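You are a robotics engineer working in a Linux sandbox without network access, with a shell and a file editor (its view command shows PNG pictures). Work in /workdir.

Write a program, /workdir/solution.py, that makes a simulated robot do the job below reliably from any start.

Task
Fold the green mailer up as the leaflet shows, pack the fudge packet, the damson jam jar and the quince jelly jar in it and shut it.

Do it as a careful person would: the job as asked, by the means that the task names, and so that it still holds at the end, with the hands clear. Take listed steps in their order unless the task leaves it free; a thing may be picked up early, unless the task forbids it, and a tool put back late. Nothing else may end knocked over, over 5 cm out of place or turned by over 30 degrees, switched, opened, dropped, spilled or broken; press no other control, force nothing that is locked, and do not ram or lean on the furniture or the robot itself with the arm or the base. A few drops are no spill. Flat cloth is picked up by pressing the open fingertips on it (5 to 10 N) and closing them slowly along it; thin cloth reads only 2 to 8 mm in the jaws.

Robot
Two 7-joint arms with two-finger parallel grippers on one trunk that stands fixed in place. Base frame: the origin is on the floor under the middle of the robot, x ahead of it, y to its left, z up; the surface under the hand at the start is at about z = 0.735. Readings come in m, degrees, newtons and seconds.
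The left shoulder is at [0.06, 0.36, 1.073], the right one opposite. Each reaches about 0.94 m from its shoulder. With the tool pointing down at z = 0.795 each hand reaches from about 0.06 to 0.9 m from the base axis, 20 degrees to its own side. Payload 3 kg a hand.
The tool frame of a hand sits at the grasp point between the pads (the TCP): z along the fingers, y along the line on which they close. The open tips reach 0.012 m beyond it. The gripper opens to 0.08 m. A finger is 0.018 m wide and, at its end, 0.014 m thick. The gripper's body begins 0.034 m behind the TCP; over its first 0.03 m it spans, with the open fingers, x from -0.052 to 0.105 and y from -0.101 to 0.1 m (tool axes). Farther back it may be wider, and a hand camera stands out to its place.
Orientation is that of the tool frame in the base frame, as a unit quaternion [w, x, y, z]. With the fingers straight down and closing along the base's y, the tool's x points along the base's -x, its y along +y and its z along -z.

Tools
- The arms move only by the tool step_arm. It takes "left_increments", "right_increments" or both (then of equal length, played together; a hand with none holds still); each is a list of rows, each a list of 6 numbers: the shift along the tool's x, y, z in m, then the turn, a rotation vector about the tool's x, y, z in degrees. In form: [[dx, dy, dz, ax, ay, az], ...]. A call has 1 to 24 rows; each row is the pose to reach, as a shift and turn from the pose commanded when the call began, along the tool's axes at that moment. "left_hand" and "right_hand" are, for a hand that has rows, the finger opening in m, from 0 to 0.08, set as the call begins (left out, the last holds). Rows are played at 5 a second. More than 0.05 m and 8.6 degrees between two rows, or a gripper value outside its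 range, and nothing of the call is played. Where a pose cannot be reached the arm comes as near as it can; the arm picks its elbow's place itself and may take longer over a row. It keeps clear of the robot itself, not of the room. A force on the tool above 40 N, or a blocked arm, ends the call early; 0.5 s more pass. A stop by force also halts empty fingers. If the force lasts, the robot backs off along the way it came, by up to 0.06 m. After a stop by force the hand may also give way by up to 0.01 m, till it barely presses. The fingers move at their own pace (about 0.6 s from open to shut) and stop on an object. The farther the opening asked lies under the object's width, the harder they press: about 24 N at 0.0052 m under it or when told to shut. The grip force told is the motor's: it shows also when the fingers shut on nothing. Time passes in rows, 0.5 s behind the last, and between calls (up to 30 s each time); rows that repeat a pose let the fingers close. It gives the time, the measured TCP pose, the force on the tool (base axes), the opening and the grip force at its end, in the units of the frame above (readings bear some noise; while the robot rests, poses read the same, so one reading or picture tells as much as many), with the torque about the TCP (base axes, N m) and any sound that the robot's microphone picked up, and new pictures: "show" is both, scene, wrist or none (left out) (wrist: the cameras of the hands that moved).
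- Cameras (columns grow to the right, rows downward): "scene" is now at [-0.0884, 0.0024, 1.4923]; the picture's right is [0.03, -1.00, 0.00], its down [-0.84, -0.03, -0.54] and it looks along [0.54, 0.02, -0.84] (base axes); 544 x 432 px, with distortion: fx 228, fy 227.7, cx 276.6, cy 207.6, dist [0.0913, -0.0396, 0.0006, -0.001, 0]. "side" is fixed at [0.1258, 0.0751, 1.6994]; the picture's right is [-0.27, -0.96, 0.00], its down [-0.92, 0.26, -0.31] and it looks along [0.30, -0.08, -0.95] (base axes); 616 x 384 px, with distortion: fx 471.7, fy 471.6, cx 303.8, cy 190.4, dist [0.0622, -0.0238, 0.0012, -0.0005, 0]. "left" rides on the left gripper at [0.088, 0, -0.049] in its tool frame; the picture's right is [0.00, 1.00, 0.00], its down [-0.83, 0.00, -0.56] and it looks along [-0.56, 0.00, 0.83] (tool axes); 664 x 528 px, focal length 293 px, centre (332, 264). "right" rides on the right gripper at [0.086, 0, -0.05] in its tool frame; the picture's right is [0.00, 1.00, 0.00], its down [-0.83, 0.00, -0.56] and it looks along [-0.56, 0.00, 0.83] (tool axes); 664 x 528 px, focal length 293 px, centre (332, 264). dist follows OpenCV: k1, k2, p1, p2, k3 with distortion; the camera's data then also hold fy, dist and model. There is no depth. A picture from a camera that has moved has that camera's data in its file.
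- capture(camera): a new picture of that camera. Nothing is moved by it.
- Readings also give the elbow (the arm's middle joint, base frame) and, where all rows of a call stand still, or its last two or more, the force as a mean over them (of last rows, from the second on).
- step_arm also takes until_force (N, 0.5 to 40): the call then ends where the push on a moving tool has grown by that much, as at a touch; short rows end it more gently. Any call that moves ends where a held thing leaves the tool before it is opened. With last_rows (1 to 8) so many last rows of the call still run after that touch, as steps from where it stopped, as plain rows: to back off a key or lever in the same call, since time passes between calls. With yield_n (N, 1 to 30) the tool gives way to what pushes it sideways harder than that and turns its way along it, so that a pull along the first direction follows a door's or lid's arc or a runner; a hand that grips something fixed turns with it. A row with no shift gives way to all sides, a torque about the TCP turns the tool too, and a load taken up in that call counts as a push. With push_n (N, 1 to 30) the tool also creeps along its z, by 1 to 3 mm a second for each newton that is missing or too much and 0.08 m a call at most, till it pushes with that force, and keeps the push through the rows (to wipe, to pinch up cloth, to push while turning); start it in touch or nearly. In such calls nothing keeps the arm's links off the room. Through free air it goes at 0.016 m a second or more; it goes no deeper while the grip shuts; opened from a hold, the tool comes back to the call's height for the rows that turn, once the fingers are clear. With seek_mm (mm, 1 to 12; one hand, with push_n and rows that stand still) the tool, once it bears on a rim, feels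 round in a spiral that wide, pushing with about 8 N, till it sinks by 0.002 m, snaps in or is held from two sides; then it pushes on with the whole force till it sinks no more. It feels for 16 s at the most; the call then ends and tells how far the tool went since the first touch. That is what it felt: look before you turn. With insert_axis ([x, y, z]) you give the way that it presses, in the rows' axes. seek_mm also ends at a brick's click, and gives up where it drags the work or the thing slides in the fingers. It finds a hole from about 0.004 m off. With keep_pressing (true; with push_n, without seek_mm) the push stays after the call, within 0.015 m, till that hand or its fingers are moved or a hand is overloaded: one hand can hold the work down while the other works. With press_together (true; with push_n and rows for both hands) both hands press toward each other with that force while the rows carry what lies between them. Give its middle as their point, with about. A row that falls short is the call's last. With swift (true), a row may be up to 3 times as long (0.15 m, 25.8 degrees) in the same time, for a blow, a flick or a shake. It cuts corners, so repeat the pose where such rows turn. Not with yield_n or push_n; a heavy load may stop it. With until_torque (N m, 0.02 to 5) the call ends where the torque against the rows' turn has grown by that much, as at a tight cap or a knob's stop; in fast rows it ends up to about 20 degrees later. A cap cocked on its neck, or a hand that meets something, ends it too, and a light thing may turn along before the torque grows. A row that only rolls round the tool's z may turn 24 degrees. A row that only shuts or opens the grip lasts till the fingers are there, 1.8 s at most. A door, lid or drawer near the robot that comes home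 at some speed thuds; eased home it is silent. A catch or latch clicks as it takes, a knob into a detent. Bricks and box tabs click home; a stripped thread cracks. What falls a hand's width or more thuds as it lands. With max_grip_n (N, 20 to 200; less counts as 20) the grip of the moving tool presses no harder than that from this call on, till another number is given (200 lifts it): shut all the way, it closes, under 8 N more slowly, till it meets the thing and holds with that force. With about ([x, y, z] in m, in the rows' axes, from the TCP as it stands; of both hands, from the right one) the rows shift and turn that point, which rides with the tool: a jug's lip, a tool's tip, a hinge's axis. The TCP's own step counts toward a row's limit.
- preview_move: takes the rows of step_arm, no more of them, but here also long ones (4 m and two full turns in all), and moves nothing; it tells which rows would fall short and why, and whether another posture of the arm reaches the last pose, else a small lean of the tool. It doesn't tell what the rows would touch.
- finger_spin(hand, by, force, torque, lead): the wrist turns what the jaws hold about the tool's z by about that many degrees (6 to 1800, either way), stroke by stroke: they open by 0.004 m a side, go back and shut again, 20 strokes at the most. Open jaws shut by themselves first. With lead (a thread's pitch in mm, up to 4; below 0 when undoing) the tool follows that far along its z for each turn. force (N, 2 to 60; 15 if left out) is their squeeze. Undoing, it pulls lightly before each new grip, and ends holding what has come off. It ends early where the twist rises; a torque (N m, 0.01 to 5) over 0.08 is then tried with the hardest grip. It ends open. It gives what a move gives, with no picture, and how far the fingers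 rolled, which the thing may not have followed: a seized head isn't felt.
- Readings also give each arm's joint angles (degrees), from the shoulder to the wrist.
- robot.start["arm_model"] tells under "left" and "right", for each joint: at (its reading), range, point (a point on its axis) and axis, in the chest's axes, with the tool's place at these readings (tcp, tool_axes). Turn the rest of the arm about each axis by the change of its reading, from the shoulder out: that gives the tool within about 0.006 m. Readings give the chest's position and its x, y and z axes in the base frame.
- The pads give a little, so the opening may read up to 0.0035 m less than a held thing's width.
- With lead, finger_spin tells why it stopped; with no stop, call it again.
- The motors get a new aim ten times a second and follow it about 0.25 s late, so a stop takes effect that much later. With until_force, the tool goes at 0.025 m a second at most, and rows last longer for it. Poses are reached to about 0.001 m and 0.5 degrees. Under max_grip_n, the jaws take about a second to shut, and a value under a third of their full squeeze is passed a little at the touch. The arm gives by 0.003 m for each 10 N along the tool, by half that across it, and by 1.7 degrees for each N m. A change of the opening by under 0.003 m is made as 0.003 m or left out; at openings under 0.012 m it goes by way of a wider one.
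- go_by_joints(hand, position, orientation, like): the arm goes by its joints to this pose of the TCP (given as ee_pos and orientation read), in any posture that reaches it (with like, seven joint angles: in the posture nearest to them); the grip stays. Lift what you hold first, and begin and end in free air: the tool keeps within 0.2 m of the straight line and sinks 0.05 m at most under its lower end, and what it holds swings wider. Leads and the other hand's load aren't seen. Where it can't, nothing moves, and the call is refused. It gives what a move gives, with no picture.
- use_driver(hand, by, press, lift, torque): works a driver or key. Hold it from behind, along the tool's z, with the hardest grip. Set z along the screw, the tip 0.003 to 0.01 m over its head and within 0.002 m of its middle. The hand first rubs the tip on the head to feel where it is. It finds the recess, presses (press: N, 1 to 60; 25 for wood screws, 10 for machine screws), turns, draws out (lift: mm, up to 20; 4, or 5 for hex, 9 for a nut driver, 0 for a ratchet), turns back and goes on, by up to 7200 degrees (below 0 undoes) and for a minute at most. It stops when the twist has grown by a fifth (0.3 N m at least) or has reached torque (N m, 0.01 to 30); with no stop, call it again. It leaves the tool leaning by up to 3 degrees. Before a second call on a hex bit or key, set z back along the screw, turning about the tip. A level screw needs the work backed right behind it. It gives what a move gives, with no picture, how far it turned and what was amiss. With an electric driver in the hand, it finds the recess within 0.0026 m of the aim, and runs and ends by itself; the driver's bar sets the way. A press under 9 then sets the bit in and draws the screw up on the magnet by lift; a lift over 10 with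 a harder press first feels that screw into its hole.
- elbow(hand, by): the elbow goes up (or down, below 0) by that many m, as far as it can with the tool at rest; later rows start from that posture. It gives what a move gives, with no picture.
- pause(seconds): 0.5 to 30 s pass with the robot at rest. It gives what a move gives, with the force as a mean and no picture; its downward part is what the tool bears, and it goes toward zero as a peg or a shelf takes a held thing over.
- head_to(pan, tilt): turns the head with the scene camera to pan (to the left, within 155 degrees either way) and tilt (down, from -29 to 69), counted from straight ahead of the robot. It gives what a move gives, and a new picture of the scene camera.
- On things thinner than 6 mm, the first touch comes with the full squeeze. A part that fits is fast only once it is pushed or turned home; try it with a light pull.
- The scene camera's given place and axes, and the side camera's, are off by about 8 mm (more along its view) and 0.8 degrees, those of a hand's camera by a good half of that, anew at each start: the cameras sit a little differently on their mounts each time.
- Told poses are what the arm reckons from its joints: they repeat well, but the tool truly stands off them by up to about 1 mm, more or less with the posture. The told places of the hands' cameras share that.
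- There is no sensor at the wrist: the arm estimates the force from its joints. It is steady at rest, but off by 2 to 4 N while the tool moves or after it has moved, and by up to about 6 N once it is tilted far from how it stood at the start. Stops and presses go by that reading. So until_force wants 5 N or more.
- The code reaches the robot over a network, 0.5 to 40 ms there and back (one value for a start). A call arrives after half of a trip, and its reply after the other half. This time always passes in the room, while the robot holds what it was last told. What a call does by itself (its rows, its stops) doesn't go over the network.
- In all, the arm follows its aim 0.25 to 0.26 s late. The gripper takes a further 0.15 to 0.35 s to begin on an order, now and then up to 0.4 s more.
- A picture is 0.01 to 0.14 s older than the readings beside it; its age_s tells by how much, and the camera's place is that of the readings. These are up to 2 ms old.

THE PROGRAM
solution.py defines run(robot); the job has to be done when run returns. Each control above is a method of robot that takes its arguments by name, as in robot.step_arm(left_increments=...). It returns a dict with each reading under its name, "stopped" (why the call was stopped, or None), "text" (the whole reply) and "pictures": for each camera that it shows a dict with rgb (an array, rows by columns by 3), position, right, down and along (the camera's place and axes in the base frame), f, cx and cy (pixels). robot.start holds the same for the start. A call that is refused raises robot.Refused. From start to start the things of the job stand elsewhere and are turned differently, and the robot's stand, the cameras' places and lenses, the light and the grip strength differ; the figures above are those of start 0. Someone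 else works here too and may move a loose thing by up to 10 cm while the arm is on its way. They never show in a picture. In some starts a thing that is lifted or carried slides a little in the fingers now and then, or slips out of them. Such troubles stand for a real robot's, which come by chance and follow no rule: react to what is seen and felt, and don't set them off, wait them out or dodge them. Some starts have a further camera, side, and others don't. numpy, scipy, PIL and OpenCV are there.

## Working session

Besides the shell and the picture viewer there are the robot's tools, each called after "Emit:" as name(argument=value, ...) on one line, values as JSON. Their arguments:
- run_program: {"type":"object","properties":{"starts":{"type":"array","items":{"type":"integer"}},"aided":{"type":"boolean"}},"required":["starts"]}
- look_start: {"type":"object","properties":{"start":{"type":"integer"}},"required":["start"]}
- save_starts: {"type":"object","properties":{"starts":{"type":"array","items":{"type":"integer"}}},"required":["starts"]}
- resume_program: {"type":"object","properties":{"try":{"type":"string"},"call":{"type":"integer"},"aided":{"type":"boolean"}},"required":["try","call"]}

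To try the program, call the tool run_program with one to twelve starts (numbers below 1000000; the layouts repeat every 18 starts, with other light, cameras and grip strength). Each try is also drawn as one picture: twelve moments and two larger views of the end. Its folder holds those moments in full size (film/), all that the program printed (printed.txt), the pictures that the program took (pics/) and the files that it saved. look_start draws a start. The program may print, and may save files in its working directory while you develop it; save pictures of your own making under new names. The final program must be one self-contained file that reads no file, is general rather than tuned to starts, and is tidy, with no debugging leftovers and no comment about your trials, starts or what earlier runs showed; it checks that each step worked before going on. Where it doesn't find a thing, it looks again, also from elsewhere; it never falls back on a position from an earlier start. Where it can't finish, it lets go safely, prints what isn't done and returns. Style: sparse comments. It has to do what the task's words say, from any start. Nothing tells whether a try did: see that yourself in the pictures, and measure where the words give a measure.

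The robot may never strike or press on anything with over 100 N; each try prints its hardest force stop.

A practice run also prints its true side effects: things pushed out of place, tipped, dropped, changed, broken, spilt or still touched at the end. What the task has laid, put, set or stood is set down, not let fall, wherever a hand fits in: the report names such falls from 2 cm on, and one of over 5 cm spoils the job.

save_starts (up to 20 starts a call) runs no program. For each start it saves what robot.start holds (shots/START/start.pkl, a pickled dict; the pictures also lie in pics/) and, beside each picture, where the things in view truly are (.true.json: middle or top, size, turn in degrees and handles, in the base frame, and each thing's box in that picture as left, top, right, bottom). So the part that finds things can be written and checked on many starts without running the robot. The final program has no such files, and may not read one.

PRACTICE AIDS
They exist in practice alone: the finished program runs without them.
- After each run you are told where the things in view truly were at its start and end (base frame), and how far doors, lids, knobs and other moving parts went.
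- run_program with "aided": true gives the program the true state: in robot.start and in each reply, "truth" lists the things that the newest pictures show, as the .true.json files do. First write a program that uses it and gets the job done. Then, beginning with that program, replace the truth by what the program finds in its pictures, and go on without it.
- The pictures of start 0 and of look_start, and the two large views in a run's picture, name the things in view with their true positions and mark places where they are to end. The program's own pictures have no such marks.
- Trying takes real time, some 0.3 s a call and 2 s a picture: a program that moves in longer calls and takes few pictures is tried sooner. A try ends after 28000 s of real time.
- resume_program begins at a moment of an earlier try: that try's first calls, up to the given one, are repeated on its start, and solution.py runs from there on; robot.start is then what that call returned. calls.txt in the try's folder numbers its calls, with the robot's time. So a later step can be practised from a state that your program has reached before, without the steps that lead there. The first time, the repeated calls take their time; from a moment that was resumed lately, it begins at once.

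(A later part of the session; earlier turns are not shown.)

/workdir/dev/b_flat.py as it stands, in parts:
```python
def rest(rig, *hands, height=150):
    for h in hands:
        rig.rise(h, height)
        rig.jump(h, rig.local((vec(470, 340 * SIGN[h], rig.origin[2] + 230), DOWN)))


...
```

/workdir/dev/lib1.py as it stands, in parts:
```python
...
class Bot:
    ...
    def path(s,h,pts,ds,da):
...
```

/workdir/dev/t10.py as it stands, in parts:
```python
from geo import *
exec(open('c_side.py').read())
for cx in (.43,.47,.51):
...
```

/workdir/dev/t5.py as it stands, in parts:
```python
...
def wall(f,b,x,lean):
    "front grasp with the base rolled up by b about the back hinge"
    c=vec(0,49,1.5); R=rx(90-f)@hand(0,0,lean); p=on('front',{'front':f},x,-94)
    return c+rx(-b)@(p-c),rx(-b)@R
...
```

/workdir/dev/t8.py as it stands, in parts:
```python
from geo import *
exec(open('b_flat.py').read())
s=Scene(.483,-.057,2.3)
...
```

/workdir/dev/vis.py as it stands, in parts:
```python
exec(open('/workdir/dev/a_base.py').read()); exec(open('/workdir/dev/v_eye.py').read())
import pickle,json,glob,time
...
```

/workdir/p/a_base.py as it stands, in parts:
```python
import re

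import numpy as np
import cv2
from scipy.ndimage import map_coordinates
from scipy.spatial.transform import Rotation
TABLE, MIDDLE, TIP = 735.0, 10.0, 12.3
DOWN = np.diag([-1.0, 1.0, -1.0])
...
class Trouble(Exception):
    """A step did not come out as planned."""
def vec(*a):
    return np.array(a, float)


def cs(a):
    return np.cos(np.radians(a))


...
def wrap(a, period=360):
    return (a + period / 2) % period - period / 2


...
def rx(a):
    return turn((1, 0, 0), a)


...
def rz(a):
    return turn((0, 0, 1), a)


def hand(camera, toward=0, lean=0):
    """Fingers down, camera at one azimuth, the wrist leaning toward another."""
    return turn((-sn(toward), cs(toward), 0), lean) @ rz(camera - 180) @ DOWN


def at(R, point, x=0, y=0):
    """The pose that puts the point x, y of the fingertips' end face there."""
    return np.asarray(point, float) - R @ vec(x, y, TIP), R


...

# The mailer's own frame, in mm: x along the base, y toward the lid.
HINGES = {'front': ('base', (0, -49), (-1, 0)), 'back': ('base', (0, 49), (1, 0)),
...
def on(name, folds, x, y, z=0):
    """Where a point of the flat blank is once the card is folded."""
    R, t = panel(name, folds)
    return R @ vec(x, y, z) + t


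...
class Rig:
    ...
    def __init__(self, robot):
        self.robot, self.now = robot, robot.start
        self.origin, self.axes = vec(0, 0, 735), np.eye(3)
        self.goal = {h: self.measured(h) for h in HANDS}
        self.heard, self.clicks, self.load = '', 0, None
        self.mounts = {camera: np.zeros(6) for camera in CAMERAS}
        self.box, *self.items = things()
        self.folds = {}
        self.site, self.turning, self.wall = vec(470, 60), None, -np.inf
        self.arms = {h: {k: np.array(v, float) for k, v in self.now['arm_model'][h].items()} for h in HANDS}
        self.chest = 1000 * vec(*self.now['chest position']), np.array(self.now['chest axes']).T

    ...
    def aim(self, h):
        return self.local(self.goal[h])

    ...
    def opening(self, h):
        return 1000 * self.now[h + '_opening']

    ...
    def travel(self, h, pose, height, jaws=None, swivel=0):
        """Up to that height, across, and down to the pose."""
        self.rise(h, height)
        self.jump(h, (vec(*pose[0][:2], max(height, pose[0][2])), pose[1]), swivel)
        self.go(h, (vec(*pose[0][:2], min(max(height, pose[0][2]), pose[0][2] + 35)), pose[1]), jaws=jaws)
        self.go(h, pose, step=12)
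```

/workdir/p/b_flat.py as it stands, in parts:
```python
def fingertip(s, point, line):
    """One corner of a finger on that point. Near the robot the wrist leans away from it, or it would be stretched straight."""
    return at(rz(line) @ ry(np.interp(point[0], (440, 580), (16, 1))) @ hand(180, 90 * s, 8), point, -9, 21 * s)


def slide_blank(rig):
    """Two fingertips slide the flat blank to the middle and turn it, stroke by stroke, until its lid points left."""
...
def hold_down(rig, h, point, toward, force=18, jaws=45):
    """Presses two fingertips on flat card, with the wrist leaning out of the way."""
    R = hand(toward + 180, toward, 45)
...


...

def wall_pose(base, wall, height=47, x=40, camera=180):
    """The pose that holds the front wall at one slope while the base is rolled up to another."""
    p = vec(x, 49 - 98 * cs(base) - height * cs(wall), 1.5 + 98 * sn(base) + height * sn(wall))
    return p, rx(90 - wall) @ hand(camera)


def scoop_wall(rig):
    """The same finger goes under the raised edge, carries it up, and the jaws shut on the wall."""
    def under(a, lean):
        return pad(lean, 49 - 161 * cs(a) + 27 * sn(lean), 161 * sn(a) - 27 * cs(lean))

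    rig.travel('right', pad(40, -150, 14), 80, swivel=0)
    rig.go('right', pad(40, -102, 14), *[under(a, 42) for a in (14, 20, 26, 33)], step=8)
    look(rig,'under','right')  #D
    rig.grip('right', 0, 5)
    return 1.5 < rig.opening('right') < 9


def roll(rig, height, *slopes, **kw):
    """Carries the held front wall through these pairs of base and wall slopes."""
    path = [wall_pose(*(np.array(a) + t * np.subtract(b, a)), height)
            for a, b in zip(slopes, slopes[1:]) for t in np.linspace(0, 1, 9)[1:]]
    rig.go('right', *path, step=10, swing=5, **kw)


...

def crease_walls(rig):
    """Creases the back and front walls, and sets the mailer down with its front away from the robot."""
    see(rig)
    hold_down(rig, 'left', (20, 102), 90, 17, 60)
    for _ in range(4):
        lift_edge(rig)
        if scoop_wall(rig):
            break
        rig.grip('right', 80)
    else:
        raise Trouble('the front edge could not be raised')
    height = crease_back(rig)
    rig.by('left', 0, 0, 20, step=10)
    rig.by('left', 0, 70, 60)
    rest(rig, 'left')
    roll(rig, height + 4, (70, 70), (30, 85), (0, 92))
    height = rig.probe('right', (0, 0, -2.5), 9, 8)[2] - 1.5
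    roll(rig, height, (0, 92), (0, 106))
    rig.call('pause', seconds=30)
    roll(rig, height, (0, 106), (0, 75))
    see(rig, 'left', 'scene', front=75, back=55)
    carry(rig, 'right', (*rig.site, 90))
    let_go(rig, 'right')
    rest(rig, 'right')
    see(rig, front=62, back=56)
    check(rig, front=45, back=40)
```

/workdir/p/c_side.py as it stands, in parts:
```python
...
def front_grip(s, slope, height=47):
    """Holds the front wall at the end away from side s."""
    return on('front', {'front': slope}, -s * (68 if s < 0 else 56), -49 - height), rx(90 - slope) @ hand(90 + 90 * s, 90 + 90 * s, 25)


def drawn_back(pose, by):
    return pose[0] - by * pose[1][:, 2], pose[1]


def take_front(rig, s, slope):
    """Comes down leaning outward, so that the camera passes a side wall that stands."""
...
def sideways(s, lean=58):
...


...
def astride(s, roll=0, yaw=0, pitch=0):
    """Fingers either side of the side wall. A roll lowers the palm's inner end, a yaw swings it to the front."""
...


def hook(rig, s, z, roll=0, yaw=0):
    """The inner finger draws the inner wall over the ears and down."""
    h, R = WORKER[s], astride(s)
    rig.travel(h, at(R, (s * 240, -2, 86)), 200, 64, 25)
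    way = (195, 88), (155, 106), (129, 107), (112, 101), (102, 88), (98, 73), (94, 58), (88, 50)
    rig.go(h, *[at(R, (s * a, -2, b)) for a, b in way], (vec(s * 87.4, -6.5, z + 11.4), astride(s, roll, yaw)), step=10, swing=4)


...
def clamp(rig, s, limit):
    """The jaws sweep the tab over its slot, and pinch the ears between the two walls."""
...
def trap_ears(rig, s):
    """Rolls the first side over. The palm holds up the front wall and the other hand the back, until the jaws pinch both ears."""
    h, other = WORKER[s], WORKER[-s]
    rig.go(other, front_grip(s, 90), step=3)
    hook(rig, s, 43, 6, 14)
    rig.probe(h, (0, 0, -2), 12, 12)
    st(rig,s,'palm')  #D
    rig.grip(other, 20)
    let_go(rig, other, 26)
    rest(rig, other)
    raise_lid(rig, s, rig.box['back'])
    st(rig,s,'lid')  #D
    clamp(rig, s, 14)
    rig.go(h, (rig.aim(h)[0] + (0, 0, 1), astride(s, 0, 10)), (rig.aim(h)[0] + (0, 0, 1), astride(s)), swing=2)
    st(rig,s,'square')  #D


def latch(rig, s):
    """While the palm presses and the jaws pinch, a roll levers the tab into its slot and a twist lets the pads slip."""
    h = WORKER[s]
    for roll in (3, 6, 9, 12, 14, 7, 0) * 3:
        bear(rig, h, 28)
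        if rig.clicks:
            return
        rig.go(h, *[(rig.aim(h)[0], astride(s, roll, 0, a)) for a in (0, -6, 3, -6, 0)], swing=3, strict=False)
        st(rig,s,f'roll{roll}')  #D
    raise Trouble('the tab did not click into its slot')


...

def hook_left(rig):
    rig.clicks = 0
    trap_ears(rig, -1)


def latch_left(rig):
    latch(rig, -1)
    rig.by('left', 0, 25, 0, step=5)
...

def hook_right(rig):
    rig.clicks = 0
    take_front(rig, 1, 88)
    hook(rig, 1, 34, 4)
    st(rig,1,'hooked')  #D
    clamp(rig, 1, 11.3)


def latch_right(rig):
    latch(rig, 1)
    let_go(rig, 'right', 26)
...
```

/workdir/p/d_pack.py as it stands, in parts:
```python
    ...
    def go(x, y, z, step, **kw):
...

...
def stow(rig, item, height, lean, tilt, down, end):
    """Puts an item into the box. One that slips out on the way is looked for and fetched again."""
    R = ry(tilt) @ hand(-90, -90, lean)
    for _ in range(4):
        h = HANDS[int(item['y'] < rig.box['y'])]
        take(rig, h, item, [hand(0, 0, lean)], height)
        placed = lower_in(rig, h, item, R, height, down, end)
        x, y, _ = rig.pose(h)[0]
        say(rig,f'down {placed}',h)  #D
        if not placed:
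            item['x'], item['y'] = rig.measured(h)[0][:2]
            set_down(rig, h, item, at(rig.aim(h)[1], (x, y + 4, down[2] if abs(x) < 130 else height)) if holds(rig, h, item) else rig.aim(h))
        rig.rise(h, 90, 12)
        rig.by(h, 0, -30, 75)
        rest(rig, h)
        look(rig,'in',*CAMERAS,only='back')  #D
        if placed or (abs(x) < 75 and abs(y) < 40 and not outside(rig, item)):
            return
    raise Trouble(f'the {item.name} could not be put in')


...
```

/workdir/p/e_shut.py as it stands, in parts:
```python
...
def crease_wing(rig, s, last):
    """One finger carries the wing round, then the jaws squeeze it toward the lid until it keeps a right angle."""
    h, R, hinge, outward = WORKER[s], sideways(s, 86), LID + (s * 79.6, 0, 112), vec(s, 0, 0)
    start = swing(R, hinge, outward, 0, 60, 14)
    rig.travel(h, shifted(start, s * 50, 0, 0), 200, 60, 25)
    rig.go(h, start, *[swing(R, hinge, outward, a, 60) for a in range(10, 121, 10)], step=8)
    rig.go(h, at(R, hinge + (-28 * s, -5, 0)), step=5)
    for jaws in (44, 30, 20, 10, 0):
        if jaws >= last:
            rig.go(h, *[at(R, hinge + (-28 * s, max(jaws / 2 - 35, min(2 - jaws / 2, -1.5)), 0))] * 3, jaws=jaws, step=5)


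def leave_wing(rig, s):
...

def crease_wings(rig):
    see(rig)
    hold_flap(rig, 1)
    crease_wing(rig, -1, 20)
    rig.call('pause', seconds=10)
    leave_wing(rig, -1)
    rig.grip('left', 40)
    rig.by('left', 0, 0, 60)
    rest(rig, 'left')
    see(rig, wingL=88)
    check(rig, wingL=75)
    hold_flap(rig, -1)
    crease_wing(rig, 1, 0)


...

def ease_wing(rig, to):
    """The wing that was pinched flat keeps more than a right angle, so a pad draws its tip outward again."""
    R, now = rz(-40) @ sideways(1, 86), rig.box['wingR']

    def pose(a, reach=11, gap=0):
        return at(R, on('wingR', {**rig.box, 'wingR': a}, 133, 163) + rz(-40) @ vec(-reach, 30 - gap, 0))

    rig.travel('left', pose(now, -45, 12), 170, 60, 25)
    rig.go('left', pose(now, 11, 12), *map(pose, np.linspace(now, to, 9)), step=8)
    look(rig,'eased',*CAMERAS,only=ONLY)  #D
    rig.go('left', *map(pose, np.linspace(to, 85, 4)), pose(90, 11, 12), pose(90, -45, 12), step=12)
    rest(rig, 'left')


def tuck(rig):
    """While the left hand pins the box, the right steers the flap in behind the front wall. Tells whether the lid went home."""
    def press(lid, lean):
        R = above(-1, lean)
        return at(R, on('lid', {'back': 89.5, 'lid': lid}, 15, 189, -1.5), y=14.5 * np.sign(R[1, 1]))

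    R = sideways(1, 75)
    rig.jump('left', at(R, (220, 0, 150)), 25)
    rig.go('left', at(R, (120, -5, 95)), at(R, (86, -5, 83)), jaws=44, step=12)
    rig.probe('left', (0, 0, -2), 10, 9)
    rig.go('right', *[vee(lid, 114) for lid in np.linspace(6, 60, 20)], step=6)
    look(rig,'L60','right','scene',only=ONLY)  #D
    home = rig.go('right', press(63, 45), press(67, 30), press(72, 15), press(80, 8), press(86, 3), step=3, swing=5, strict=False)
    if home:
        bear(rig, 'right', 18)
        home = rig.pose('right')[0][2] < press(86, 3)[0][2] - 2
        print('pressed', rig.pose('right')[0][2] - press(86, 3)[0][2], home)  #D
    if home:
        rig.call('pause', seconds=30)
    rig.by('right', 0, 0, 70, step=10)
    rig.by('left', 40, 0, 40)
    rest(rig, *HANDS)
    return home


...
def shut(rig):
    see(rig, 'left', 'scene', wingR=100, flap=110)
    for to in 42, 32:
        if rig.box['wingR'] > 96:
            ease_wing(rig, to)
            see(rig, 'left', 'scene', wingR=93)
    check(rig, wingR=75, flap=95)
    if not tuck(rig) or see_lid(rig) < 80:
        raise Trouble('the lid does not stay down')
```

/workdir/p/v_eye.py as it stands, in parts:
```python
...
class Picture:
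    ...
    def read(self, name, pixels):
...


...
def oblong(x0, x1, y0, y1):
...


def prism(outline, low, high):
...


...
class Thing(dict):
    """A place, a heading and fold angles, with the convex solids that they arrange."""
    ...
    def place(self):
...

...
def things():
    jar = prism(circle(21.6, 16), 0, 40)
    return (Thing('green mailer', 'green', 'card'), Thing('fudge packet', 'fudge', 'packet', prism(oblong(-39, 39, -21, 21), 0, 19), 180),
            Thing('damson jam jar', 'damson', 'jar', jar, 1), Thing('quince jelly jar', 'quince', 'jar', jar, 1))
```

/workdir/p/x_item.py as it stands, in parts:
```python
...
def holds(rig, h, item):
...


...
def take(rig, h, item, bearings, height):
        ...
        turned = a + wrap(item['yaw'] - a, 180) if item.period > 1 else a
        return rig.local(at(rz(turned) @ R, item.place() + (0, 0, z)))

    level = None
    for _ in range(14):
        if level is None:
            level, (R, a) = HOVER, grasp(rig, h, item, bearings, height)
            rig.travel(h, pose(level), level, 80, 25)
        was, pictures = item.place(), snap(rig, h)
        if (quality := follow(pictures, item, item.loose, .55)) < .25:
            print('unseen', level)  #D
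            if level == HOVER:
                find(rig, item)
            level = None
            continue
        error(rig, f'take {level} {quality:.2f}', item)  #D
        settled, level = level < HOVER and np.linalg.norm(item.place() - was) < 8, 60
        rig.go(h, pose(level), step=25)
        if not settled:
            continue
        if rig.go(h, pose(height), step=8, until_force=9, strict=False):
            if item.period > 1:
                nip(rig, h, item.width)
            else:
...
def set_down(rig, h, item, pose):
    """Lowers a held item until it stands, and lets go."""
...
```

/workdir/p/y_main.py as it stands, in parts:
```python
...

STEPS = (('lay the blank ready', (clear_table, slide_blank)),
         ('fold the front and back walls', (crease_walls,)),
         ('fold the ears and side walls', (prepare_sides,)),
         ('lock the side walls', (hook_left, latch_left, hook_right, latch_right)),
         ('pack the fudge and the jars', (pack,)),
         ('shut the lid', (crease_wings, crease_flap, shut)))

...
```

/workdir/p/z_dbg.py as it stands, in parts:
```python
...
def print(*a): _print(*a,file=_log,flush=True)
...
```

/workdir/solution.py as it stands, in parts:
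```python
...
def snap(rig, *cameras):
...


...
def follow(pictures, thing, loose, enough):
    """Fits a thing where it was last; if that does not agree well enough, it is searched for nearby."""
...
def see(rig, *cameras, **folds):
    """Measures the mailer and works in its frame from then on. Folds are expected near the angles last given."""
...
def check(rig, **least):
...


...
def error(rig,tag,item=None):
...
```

```bash
cd /workdir; cat $(ls -d runs/* | tail -1)/log.txt | cut -c1-220
```

```text
@ 433 crease_wings t=798 room [999, 0]
436 see 0.92 at 474,12,88 err 0.2,0.5,-0.2 fearL=89 outL=90 topL=90 inL=90 fearR=89 bearR=89 outR=90 topR=90 inR=89 back=89? front=89? 
460 see 0.94 at 470,12,88 err -0.1,0.5,-0.1 front=89? back=92? fearL=89 outL=90 topL=90 inL=90 wingL=91 fearR=89 bearR=89 outR=90 topR=90 inR=89 
@ 475 crease_flap t=866 room [116, 444]
@ 484 shut t=882 room [244, 477]
486 see 0.91 at 464,10,85 err 0.1,0.6,-0.2 front=90 back=90 flap=108 fearL=89? outL=90? topL=89 inL=90? wingL=91 fearR=89? bearR=89 outR=90 topR=90 inR=89 wingR=103 
493 eased back=90 lid=3 flap=107 wingL=91 wingR=41 |1,1,1.2 
498 see 0.92 at 463,11,86 err 0.1,0.9,-0.3 front=90 back=90 flap=107 fearL=89? bearL=89? outL=90 topL=89 inL=90 wingL=91 fearR=89? bearR=89? outR=90 topR=90 inR=89? wingR=73(+19) 
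509 L60 back=91 lid=57 flap=116 wingL=91 wingR=88 |-0,-1,0.4 
pressed -8.77199089018714 True
527 lid 0.89 at 463,12,86 err -0.4,-0.6,-0.1 front=89 back=91 lid=92(-5) flap=88 fearL=89? bearL=89? outL=90 topL=89 inL=90 wingL=91 fearR=89? bearR=89? outR=90 topR=95(-5) inR=85(+5) wingR=88(+4) 
DONE
@ 527 end t=959 room [154, 524]
```

```bash
cd /workdir; for d in runs/149_* runs/155_*; do echo "== $d"; grep -h 'survey\|take 105\|unseen\|missed\|lost' $d/log.txt | sed 's/ take 105//' | cut -c1-48 | tr '\n' '|'; echo; sed -n '/slide_blank/,/prepare_sides/p' $d/log.txt | grep ' see ' | sed 's/.*green *//; s/ front.*//' | tr '\n' '|'; echo; done; ls shots | tr '\n' ' '
```

```text
== runs/149_start22
17 survey 0.92 green  x=458 y=43 yaw=40|21 0.84 damson x=415 y=287|38 0.88 quince x=563 y=285|55 0.88 fudge  x=343 y=-242 yaw=117|
x=458 y=44 yaw=40|x=487 y=-26 yaw=6|x=482 y=-30|x=482 y=-30|x=482 y=-29|x=471 y=10 yaw=90|
== runs/149_start24
17 survey 0.91 green  x=439 y=28 yaw=264|21 0.88 fudge  x=539 y=-374 yaw=52|39 0.66 damson x=505 y=373|56 0.88 quince x=564 y=220|380 0.89 fudge  x=557 y=-320|404 0.89 quince x=578 y=479|427 0.73 damson x=458 y=480|
x=439 y=28 yaw=264|x=451 y=-13 yaw=-51|x=468 y=-33 yaw=-11|x=479 y=-30|x=479 y=-30|x=480 y=-30|x=471 y=9 yaw=90|
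== runs/149_start25
17 survey 0.08 green  x=535 y=127 yaw=172|30 survey 0.08 green  x=535 y=125 yaw=171|43 survey 0.08 green  x=534 y=127 yaw=174|FAILED 43 Trouble('the blank was not found') ['c|

== runs/149_start26
17 survey 0.94 green  x=500 y=126 yaw=131|21 0.74 damson x=441 y=380|42 0.88 quince x=626 y=329|59 0.88 fudge  x=625 y=-183 yaw=155|360 0.89 fudge  x=561 y=-320|385 0.70 quince x=587 y=478|408 0.72 damson x=461 y=478|
x=500 y=127 yaw=132|x=525 y=13 yaw=91|x=512 y=-17 yaw=49|x=490 y=-32 yaw=7|x=484 y=-30|x=484 y=-30|x=485 y=-31|x=468 y=11 yaw=90|
== runs/149_start29
17 survey 0.93 green  x=423 y=111 yaw=261|21 0.74 damson x=315 y=378|38 0.88 quince x=513 y=354|55 0.77 fudge  x=506 y=-327 yaw=129|344 0.88 fudge  x=556 y=-319|368 0.84 quince x=577 y=481|391 0.77 damson x=458 y=479|unseen 60|398 0.74 damson x=458 y=479|unseen 60|405 0.77 damson x=458 y=479|unseen 60|412 0.75 damson x=459 y=480|unseen 60|419 0.74 damson x=458 y=479|unseen 60|426 0.75 damson x=458 y=480|unseen 60|433 0.75 damson x=458 y=479|unseen 60|
x=423 y=112 yaw=261|x=414 y=-8 yaw=-53|x=443 y=-28 yaw=-7|x=447 y=-29|x=447 y=-29|x=449 y=-28|x=471 y=10 yaw=90|
== runs/149_start32
17 survey 0.92 green  x=446 y=63 yaw=109|21 0.87 quince x=355 y=365|38 0.87 damson x=301 y=232|56 0.73 fudge  x=436 y=-172 yaw=37|
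x=445 y=63 yaw=109|x=504 y=-7 yaw=58|x=490 y=-34 yaw=11|x=476 y=-32|x=476 y=-32|x=478 y=-29|x=472 y=10 yaw=90|
== runs/155_start27
17 survey 0.93 green  x=447 y=136 yaw=106|21 0.86 quince x=355 y=423|38 0.88 damson x=473 y=361|55 0.88 fudge  x=401 y=-345 yaw=140|338 0.89 fudge  x=561 y=-320|363 0.62 damson x=574 y=480|386 0.90 quince x=456 y=478|
x=446 y=136 yaw=106|x=468 y=-6 yaw=56|x=442 y=-31 yaw=8|x=432 y=-31|x=432 y=-30|x=433 y=-29|x=470 y=11 yaw=90|
== runs/155_start28
17 survey 0.95 green  x=458 y=21 yaw=77|21 0.87 quince x=351 y=407|38 0.87 damson x=339 y=285|55 0.86 fudge  x=353 y=-233 yaw=100|344 0.88 fudge  x=556 y=-319|368 0.58 damson x=580 y=482|391 0.89 quince x=460 y=481|
x=458 y=21 yaw=77|x=482 y=-18 yaw=41|x=463 y=-30 yaw=6|x=458 y=-29|x=458 y=-30|x=458 y=-28|x=471 y=11 yaw=90|
== runs/155_start30
17 survey 0.94 green  x=546 y=34 yaw=119|21 0.81 damson x=482 y=434|38 0.84 fudge  x=486 y=-325 yaw=70|57 0.88 quince x=572 y=272|366 0.88 fudge  x=557 y=-320|391 0.78 quince x=577 y=479|414 0.68 damson x=459 y=478|
x=546 y=34 yaw=119|x=521 y=-10 yaw=64|x=506 y=-24 yaw=35|x=486 y=-31 yaw=5|x=481 y=-30|x=481 y=-30|x=483 y=-29|x=471 y=11 yaw=90|
== runs/155_start31
17 survey 0.93 green  x=506 y=-43 yaw=88|21 0.88 quince x=656 y=285|38 0.89 fudge  x=385 y=-267 yaw=48|56 0.85 damson x=414 y=222|344 0.89 fudge  x=557 y=-319|368 0.60 damson x=578 y=482|391 0.91 quince x=457 y=479|
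x=506 y=-44 yaw=88|x=477 y=-20 yaw=47|x=456 y=-30 yaw=7|x=451 y=-30|x=451 y=-30|x=452 y=-28|x=470 y=9 yaw=90|
== runs/155_start33
17 survey 0.95 green  x=530 y=182 yaw=281|21 0.79 damson x=705 y=392|40 0.87 quince x=403 y=359|57 0.88 fudge  x=540 y=-218 yaw=15|345 0.88 fudge  x=557 y=-320|363 0.88 fudge  x=557 y=-320|387 0.81 quince x=579 y=481|410 0.66 damson x=456 y=479|
x=531 y=182 yaw=281|x=454 y=-7 yaw=-42|x=476 y=-29 yaw=-7|x=480 y=-30|x=480 y=-30|x=482 y=-29|x=470 y=8 yaw=90|
== runs/155_start34
17 survey 0.94 green  x=442 y=46 yaw=268|21 0.87 quince x=505 y=318|38 0.85 damson x=312 y=272|56 0.88 fudge  x=612 y=-257|354 0.89 fudge  x=558 y=-321|378 0.53 damson x=578 y=480|401 0.84 quince x=458 y=478|
x=442 y=47 yaw=268|x=447 y=-15 yaw=-49|x=472 y=-28 yaw=-7|x=476 y=-30|x=476 y=-30|x=479 y=-28|x=471 y=8 yaw=90|
== runs/155_start35
17 survey 0.90 green  x=431 y=-11 yaw=144|21 0.86 damson x=357 y=265|38 0.88 fudge  x=541 y=-230 yaw=41|56 0.84 quince x=309 y=168|360 0.83 fudge  x=561 y=-319|384 0.79 quince x=577 y=481|407 0.71 damson x=459 y=480|
x=431 y=-11 yaw=144|x=518 y=15 yaw=99|x=512 y=-13 yaw=53|x=491 y=-32 yaw=9|x=482 y=-31|x=482 y=-31|x=481 y=-30|x=471 y=9 yaw=90|
== runs/155_start43
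17 survey 0.87 green  x=480 y=77 yaw=274|21 0.88 fudge  x=516 y=-328|39 0.84 damson x=392 y=252|325 0.88 fudge  x=556 y=-322|349 0.87 quince x=542 y=459|372 0.73 damson x=439 y=480|
x=480 y=77 yaw=274|x=451 y=-13 yaw=-45|x=478 y=-30 yaw=-7|x=480 y=-30|x=480 y=-30|x=483 y=-31|x=470 y=7 yaw=90|
0 1 10 11 12 13 14 15 16 17 2 3 4 5 6 7 8 9 
```

```bash
cd /workdir; python3 - <<'E'
import cv2,glob
fs=sorted(glob.glob('runs/155_start30/pics/0[01]*_right.png')+glob.glob('runs/155_start30/pics/0[01]*_left.png'))
print(fs)
im=[cv2.resize(cv2.imread(f),None,fx=.5,fy=.5) for f in fs]
import numpy as np
while len(im)%4: im.append(im[0]*0)
cv2.imwrite('/tmp/o.png',np.vstack([np.hstack(im[i:i+4]) for i in range(0,len(im),4)]))
E
ls /tmp/*.png dev/*.png 2>/dev/null | head -40
```

```text
['runs/155_start30/pics/000_left.png', 'runs/155_start30/pics/000_right.png', 'runs/155_start30/pics/007_left.png', 'runs/155_start30/pics/010_left.png', 'runs/155_start30/pics/013_left.png', 'runs/155_start30/pics/015_right.png', 'runs/155_start30/pics/018_right.png']
/tmp/a.png
/tmp/leaf.png
/tmp/m.png
/tmp/m0.png
/tmp/m1.png
/tmp/o.png
/tmp/side.png
/tmp/v.png
```

View /tmp/o.png

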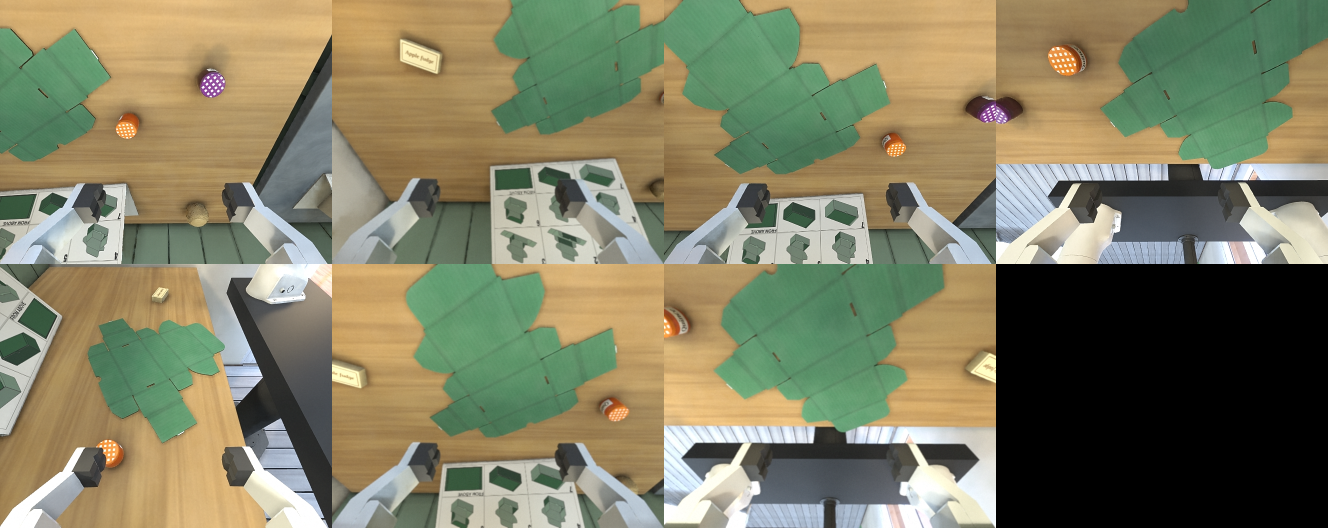

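```bash
cd /workdir/p; python3 - <<'E'
def sub(f,*pairs):
    s=open(f).read()
    for a,b in pairs:
        assert s.count(a)==1,(f,a,s.count(a))
        s=s.replace(a,b)
    open(f,'w').write(s)
sub('e_shut.py',
('def ease_wing(rig, to):','def ease_wing(rig):'),
("""    R, now = rz(-40) @ sideways(1, 86), rig.box['wingR']

""","""    R = rz(-40) @ sideways(1, 86)

"""),
("""    rig.travel('left', pose(now, -45, 12), 170, 60, 25)
    rig.go('left', pose(now, 11, 12), *map(pose, np.linspace(now, to, 9)), step=8)
""","""    see(rig, 'left', 'scene', wingR=102, flap=110)
    check(rig, wingR=75, flap=95)
    rig.travel('left', pose(103, -45, 12), 170, 60, 25)
    rig.go('left', pose(103, 11, 12), *map(pose, np.linspace(103, 67, 7)), step=8)
"""),
("rig.go('left', *map(pose, np.linspace(to, 85, 4)), pose(90, 11, 12), pose(90, -45, 12), step=12)","rig.go('left', pose(80), pose(90, 11, 12), pose(90, -45, 12), step=12)"),
("""    see(rig, 'left', 'scene', wingR=100, flap=110)
    for to in 42, 32:
        if rig.box['wingR'] > 96:
            ease_wing(rig, to)
            see(rig, 'left', 'scene', wingR=93)
""","""    see(rig, 'left', 'scene', wingR=91)
"""),
('''"""One finger carries the wing round, then the jaws squeeze it toward the lid until it keeps a right angle."""''','''"""One finger carries the wing round, then the jaws squeeze it toward the lid, down to that last opening."""'''),
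("""        if jaws >= last:
            rig.go(h, *[at(R, hinge + (-28 * s, max(jaws / 2 - 35, min(2 - jaws / 2, -1.5)), 0))] * 3, jaws=jaws, step=5)
""","""        if jaws >= last:
            middle = max(jaws / 2 - 35, min(2 - jaws / 2, -1.5))
            rig.go(h, *[at(R, hinge + (-28 * s, middle, 0))] * 3, jaws=jaws, step=5)
"""),
("""def crease_wings(rig):
""",'''def crease_wings(rig):
    """The second wing stays pinched against the lid, which holds the lid up while the flap is creased."""
'''),
('''"""While the left hand pins the box, the right steers the flap in behind the front wall. Tells whether the lid went home."""''','''"""The left hand pins the box and the right steers the flap in behind the front wall. Tells if the lid went home."""'''),
("""    home = rig.go('right', press(63, 45), press(67, 30), press(72, 15), press(80, 8), press(86, 3), step=3, swing=5, strict=False)
""","""    way = press(63, 45), press(67, 30), press(72, 15), press(80, 8), press(86, 3)
    home = rig.go('right', *way, step=3, swing=5, strict=False)
"""),
)
sub('y_main.py',
("('lock the side walls', (hook_left, latch_left, hook_right, latch_right))","('lock the side walls', (lock_left, lock_right))"),
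("(crease_wings, crease_flap, shut)","(crease_wings, crease_flap, ease_wing, shut)"))
sub('c_side.py',
("""def hook_left(rig):
    rig.clicks = 0
    trap_ears(rig, -1)


def latch_left(rig):
""","""def lock_left(rig):
    rig.clicks = 0
    trap_ears(rig, -1)
"""),
("def hook_right(rig):","def lock_right(rig):"),
("""    clamp(rig, 1, 11.3)


def latch_right(rig):
""","""    clamp(rig, 1, 11.3)
"""),
("""    return on('front', {'front': slope}, -s * (68 if s < 0 else 56), -49 - height), rx(90 - slope) @ hand(90 + 90 * s, 90 + 90 * s, 25)
""","""    point = on('front', {'front': slope}, -s * (68 if s < 0 else 56), -49 - height)
    return point, rx(90 - slope) @ hand(90 + 90 * s, 90 + 90 * s, 25)
"""),
("""def drawn_back(pose, by):
    return pose[0] - by * pose[1][:, 2], pose[1]


""",""),
("""    rig.go(h, *[at(R, (s * a, -2, b)) for a, b in way], (vec(s * 87.4, -6.5, z + 11.4), astride(s, roll, yaw)), step=10, swing=4)
""","""    end = vec(s * 87.4, -6.5, z + 11.4), astride(s, roll, yaw)
    rig.go(h, *[at(R, (s * a, -2, b)) for a, b in way], end, step=10, swing=4)
"""),
('''"""Rolls the first side over. The palm holds up the front wall and the other hand the back, until the jaws pinch both ears."""''','''"""Rolls a side over. The palm holds up the front wall and the other hand the back, till the jaws pinch the ears."""'''),
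("""    for roll in (3, 6, 9, 12, 14, 7, 0) * 3:""","""    for lever in (3, 6, 9, 12, 14, 7, 0) * 3:"""),
("astride(s, roll, 0, a)) for a in","astride(s, lever, 0, a)) for a in"),
("f'roll{roll}'","f'roll{lever}'"),
)
sub('b_flat.py',
('''"""One corner of a finger on that point. Near the robot the wrist leans away from it, or it would be stretched straight."""''','''"""One corner of a finger on that point. Near the robot the wrist leans outward, or it would be stretched straight."""'''),
("def wall_pose(base, wall, height=47, x=40, camera=180):","def wall_pose(base, wall, height):"),
("p = vec(x, 49 - 98 * cs(base)","p = vec(40, 49 - 98 * cs(base)"),
("return p, rx(90 - wall) @ hand(camera)","return p, rx(90 - wall) @ DOWN"),
("80, swivel=0)","80)"),
("def roll(rig, height, *slopes, **kw):","def bend(rig, height, *slopes, **kw):"),
('''def crease_walls(rig):
    """Creases the back and front walls, and sets the mailer down with its front away from the robot."""
    see(rig)
    hold_down(rig, 'left', (20, 102), 90, 17, 60)
''','''def pin_blank(rig):
    """The left hand holds the back wall down, once a second look has shown the blank still in its place."""
    for _ in range(3):
        slide_blank(rig)
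        was = rig.box.place()
        hold_down(rig, 'left', (20, 102), 90, 17, 60)
        see(rig, 'right', 'scene')
        if np.linalg.norm(rig.box.place() - was) < 8 and abs(wrap(rig.box['yaw'])) < 8:
            return
        rest(rig, 'left')
    raise Trouble('the blank does not stay in place')


def crease_walls(rig):
    """Creases the back and front walls, and sets the mailer down with its front away from the robot."""
'''))
import re
s=open('b_flat.py').read(); s=re.sub(r'(?m)^    roll\(rig','    bend(rig',s); open('b_flat.py','w').write(s)
sub('y_main.py',("(clear_table, slide_blank)","(clear_table, pin_blank)"))
sub('x_item.py',("if (quality := follow(pictures, item, item.loose, .55)) < .25:","if follow(pictures, item, item.loose, .55) < .25:"),
("error(rig, f'take {level} {quality:.2f}', item)","error(rig, f'take {level}', item)"),
("        was, pictures = item.place(), snap(rig, h)\n        if follow(pictures,","        was = item.place()\n        if follow(snap(rig, h),"))
sub('d_pack.py',("""            set_down(rig, h, item, at(rig.aim(h)[1], (x, y + 4, down[2] if abs(x) < 130 else height)) if holds(rig, h, item) else rig.aim(h))
""","""            below = at(rig.aim(h)[1], (x, y + 4, down[2] if abs(x) < 130 else height))
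            set_down(rig, h, item, below if holds(rig, h, item) else rig.aim(h))
"""))
sub('v_eye.py',("""    return (Thing('green mailer', 'green', 'card'), Thing('fudge packet', 'fudge', 'packet', prism(oblong(-39, 39, -21, 21), 0, 19), 180),
            Thing('damson jam jar', 'damson', 'jar', jar, 1), Thing('quince jelly jar', 'quince', 'jar', jar, 1))
""","""    return (Thing('green mailer', 'green', 'card'),
            Thing('fudge packet', 'fudge', 'packet', prism(oblong(-39, 39, -21, 21), 0, 19), 180),
            Thing('damson jam jar', 'damson', 'jar', jar, 1),
            Thing('quince jelly jar', 'quince', 'jar', jar, 1))
"""))
sub('a_base.py',("import re\n\nimport numpy as np\nimport cv2\n",'''"""Folds a roll-end mailer from its flat blank, packs it and shuts it. Lengths are in mm, angles in degrees."""
import re

import cv2
import numpy as np
'''),
("self.origin, self.axes = vec(0, 0, 735), np.eye(3)","self.origin, self.axes = vec(0, 0, TABLE), np.eye(3)"),
("# The mailer's own frame, in mm: x along the base, y toward the lid.","# Parent panel, point and axis of each crease, in the mailer's own frame: x along the base, y toward the lid."))
E
cat > fin.py <<'E'
#!/usr/bin/env python3
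import ast,builtins,re
s=''.join(open(f'/workdir/p/{f}.py').read() for f in 'a_base v_eye w_look x_item b_flat c_side d_pack e_shut y_main'.split())
s=''.join(l for l in s.splitlines(True) if not l.rstrip().endswith('#D'))
t=ast.parse(s)
stored={n.id for n in ast.walk(t) if isinstance(n,ast.Name) and isinstance(n.ctx,ast.Store)}|{n.name for n in ast.walk(t) if isinstance(n,(ast.FunctionDef,ast.ClassDef))}|{n.arg for n in ast.walk(t) if isinstance(n,ast.arg)}|{(a.asname or a.name) for n in ast.walk(t) if isinstance(n,(ast.Import,ast.ImportFrom)) for a in n.names}|{n.name for n in ast.walk(t) if isinstance(n,ast.ExceptHandler)}
loaded={n.id for n in ast.walk(t) if isinstance(n,ast.Name) and isinstance(n.ctx,ast.Load)}|{n.attr for n in ast.walk(t) if isinstance(n,ast.Attribute)}
print('undefined',{n.id for n in ast.walk(t) if isinstance(n,ast.Name)}-stored-set(dir(builtins)))
print('unused',stored-loaded)
for f in ast.walk(t):
    if isinstance(f,ast.FunctionDef):
        st={n.id for n in ast.walk(f) if isinstance(n,ast.Name) and isinstance(n.ctx,ast.Store)}|{n.arg for n in ast.walk(f) if isinstance(n,ast.arg)}
        u=st-{n.id for n in ast.walk(f) if isinstance(n,ast.Name) and isinstance(n.ctx,ast.Load)}-{'_'}
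        if u: print('unused in',f.name,u)
print('long',[(i+1,len(l)) for i,l in enumerate(s.splitlines()) if len(l)>125], 'lines',s.count('\n'),'prints',s.count('print('))
open('/workdir/solution.py','w').write(s)
E
chmod +x fin.py; ./fin.py; python3 -c "
import sys; sys.path.insert(0,'/workdir'); import solution as s, numpy as np; print(np.allclose(s.hand(180),s.DOWN))"; rm -rf /workdir/__pycache__; cp ../solution.py ../sol_clean1.py
```

```text
undefined set()
unused {None, 'run', '_'}
long [(177, 126)] lines 1311 prints 3
True
```

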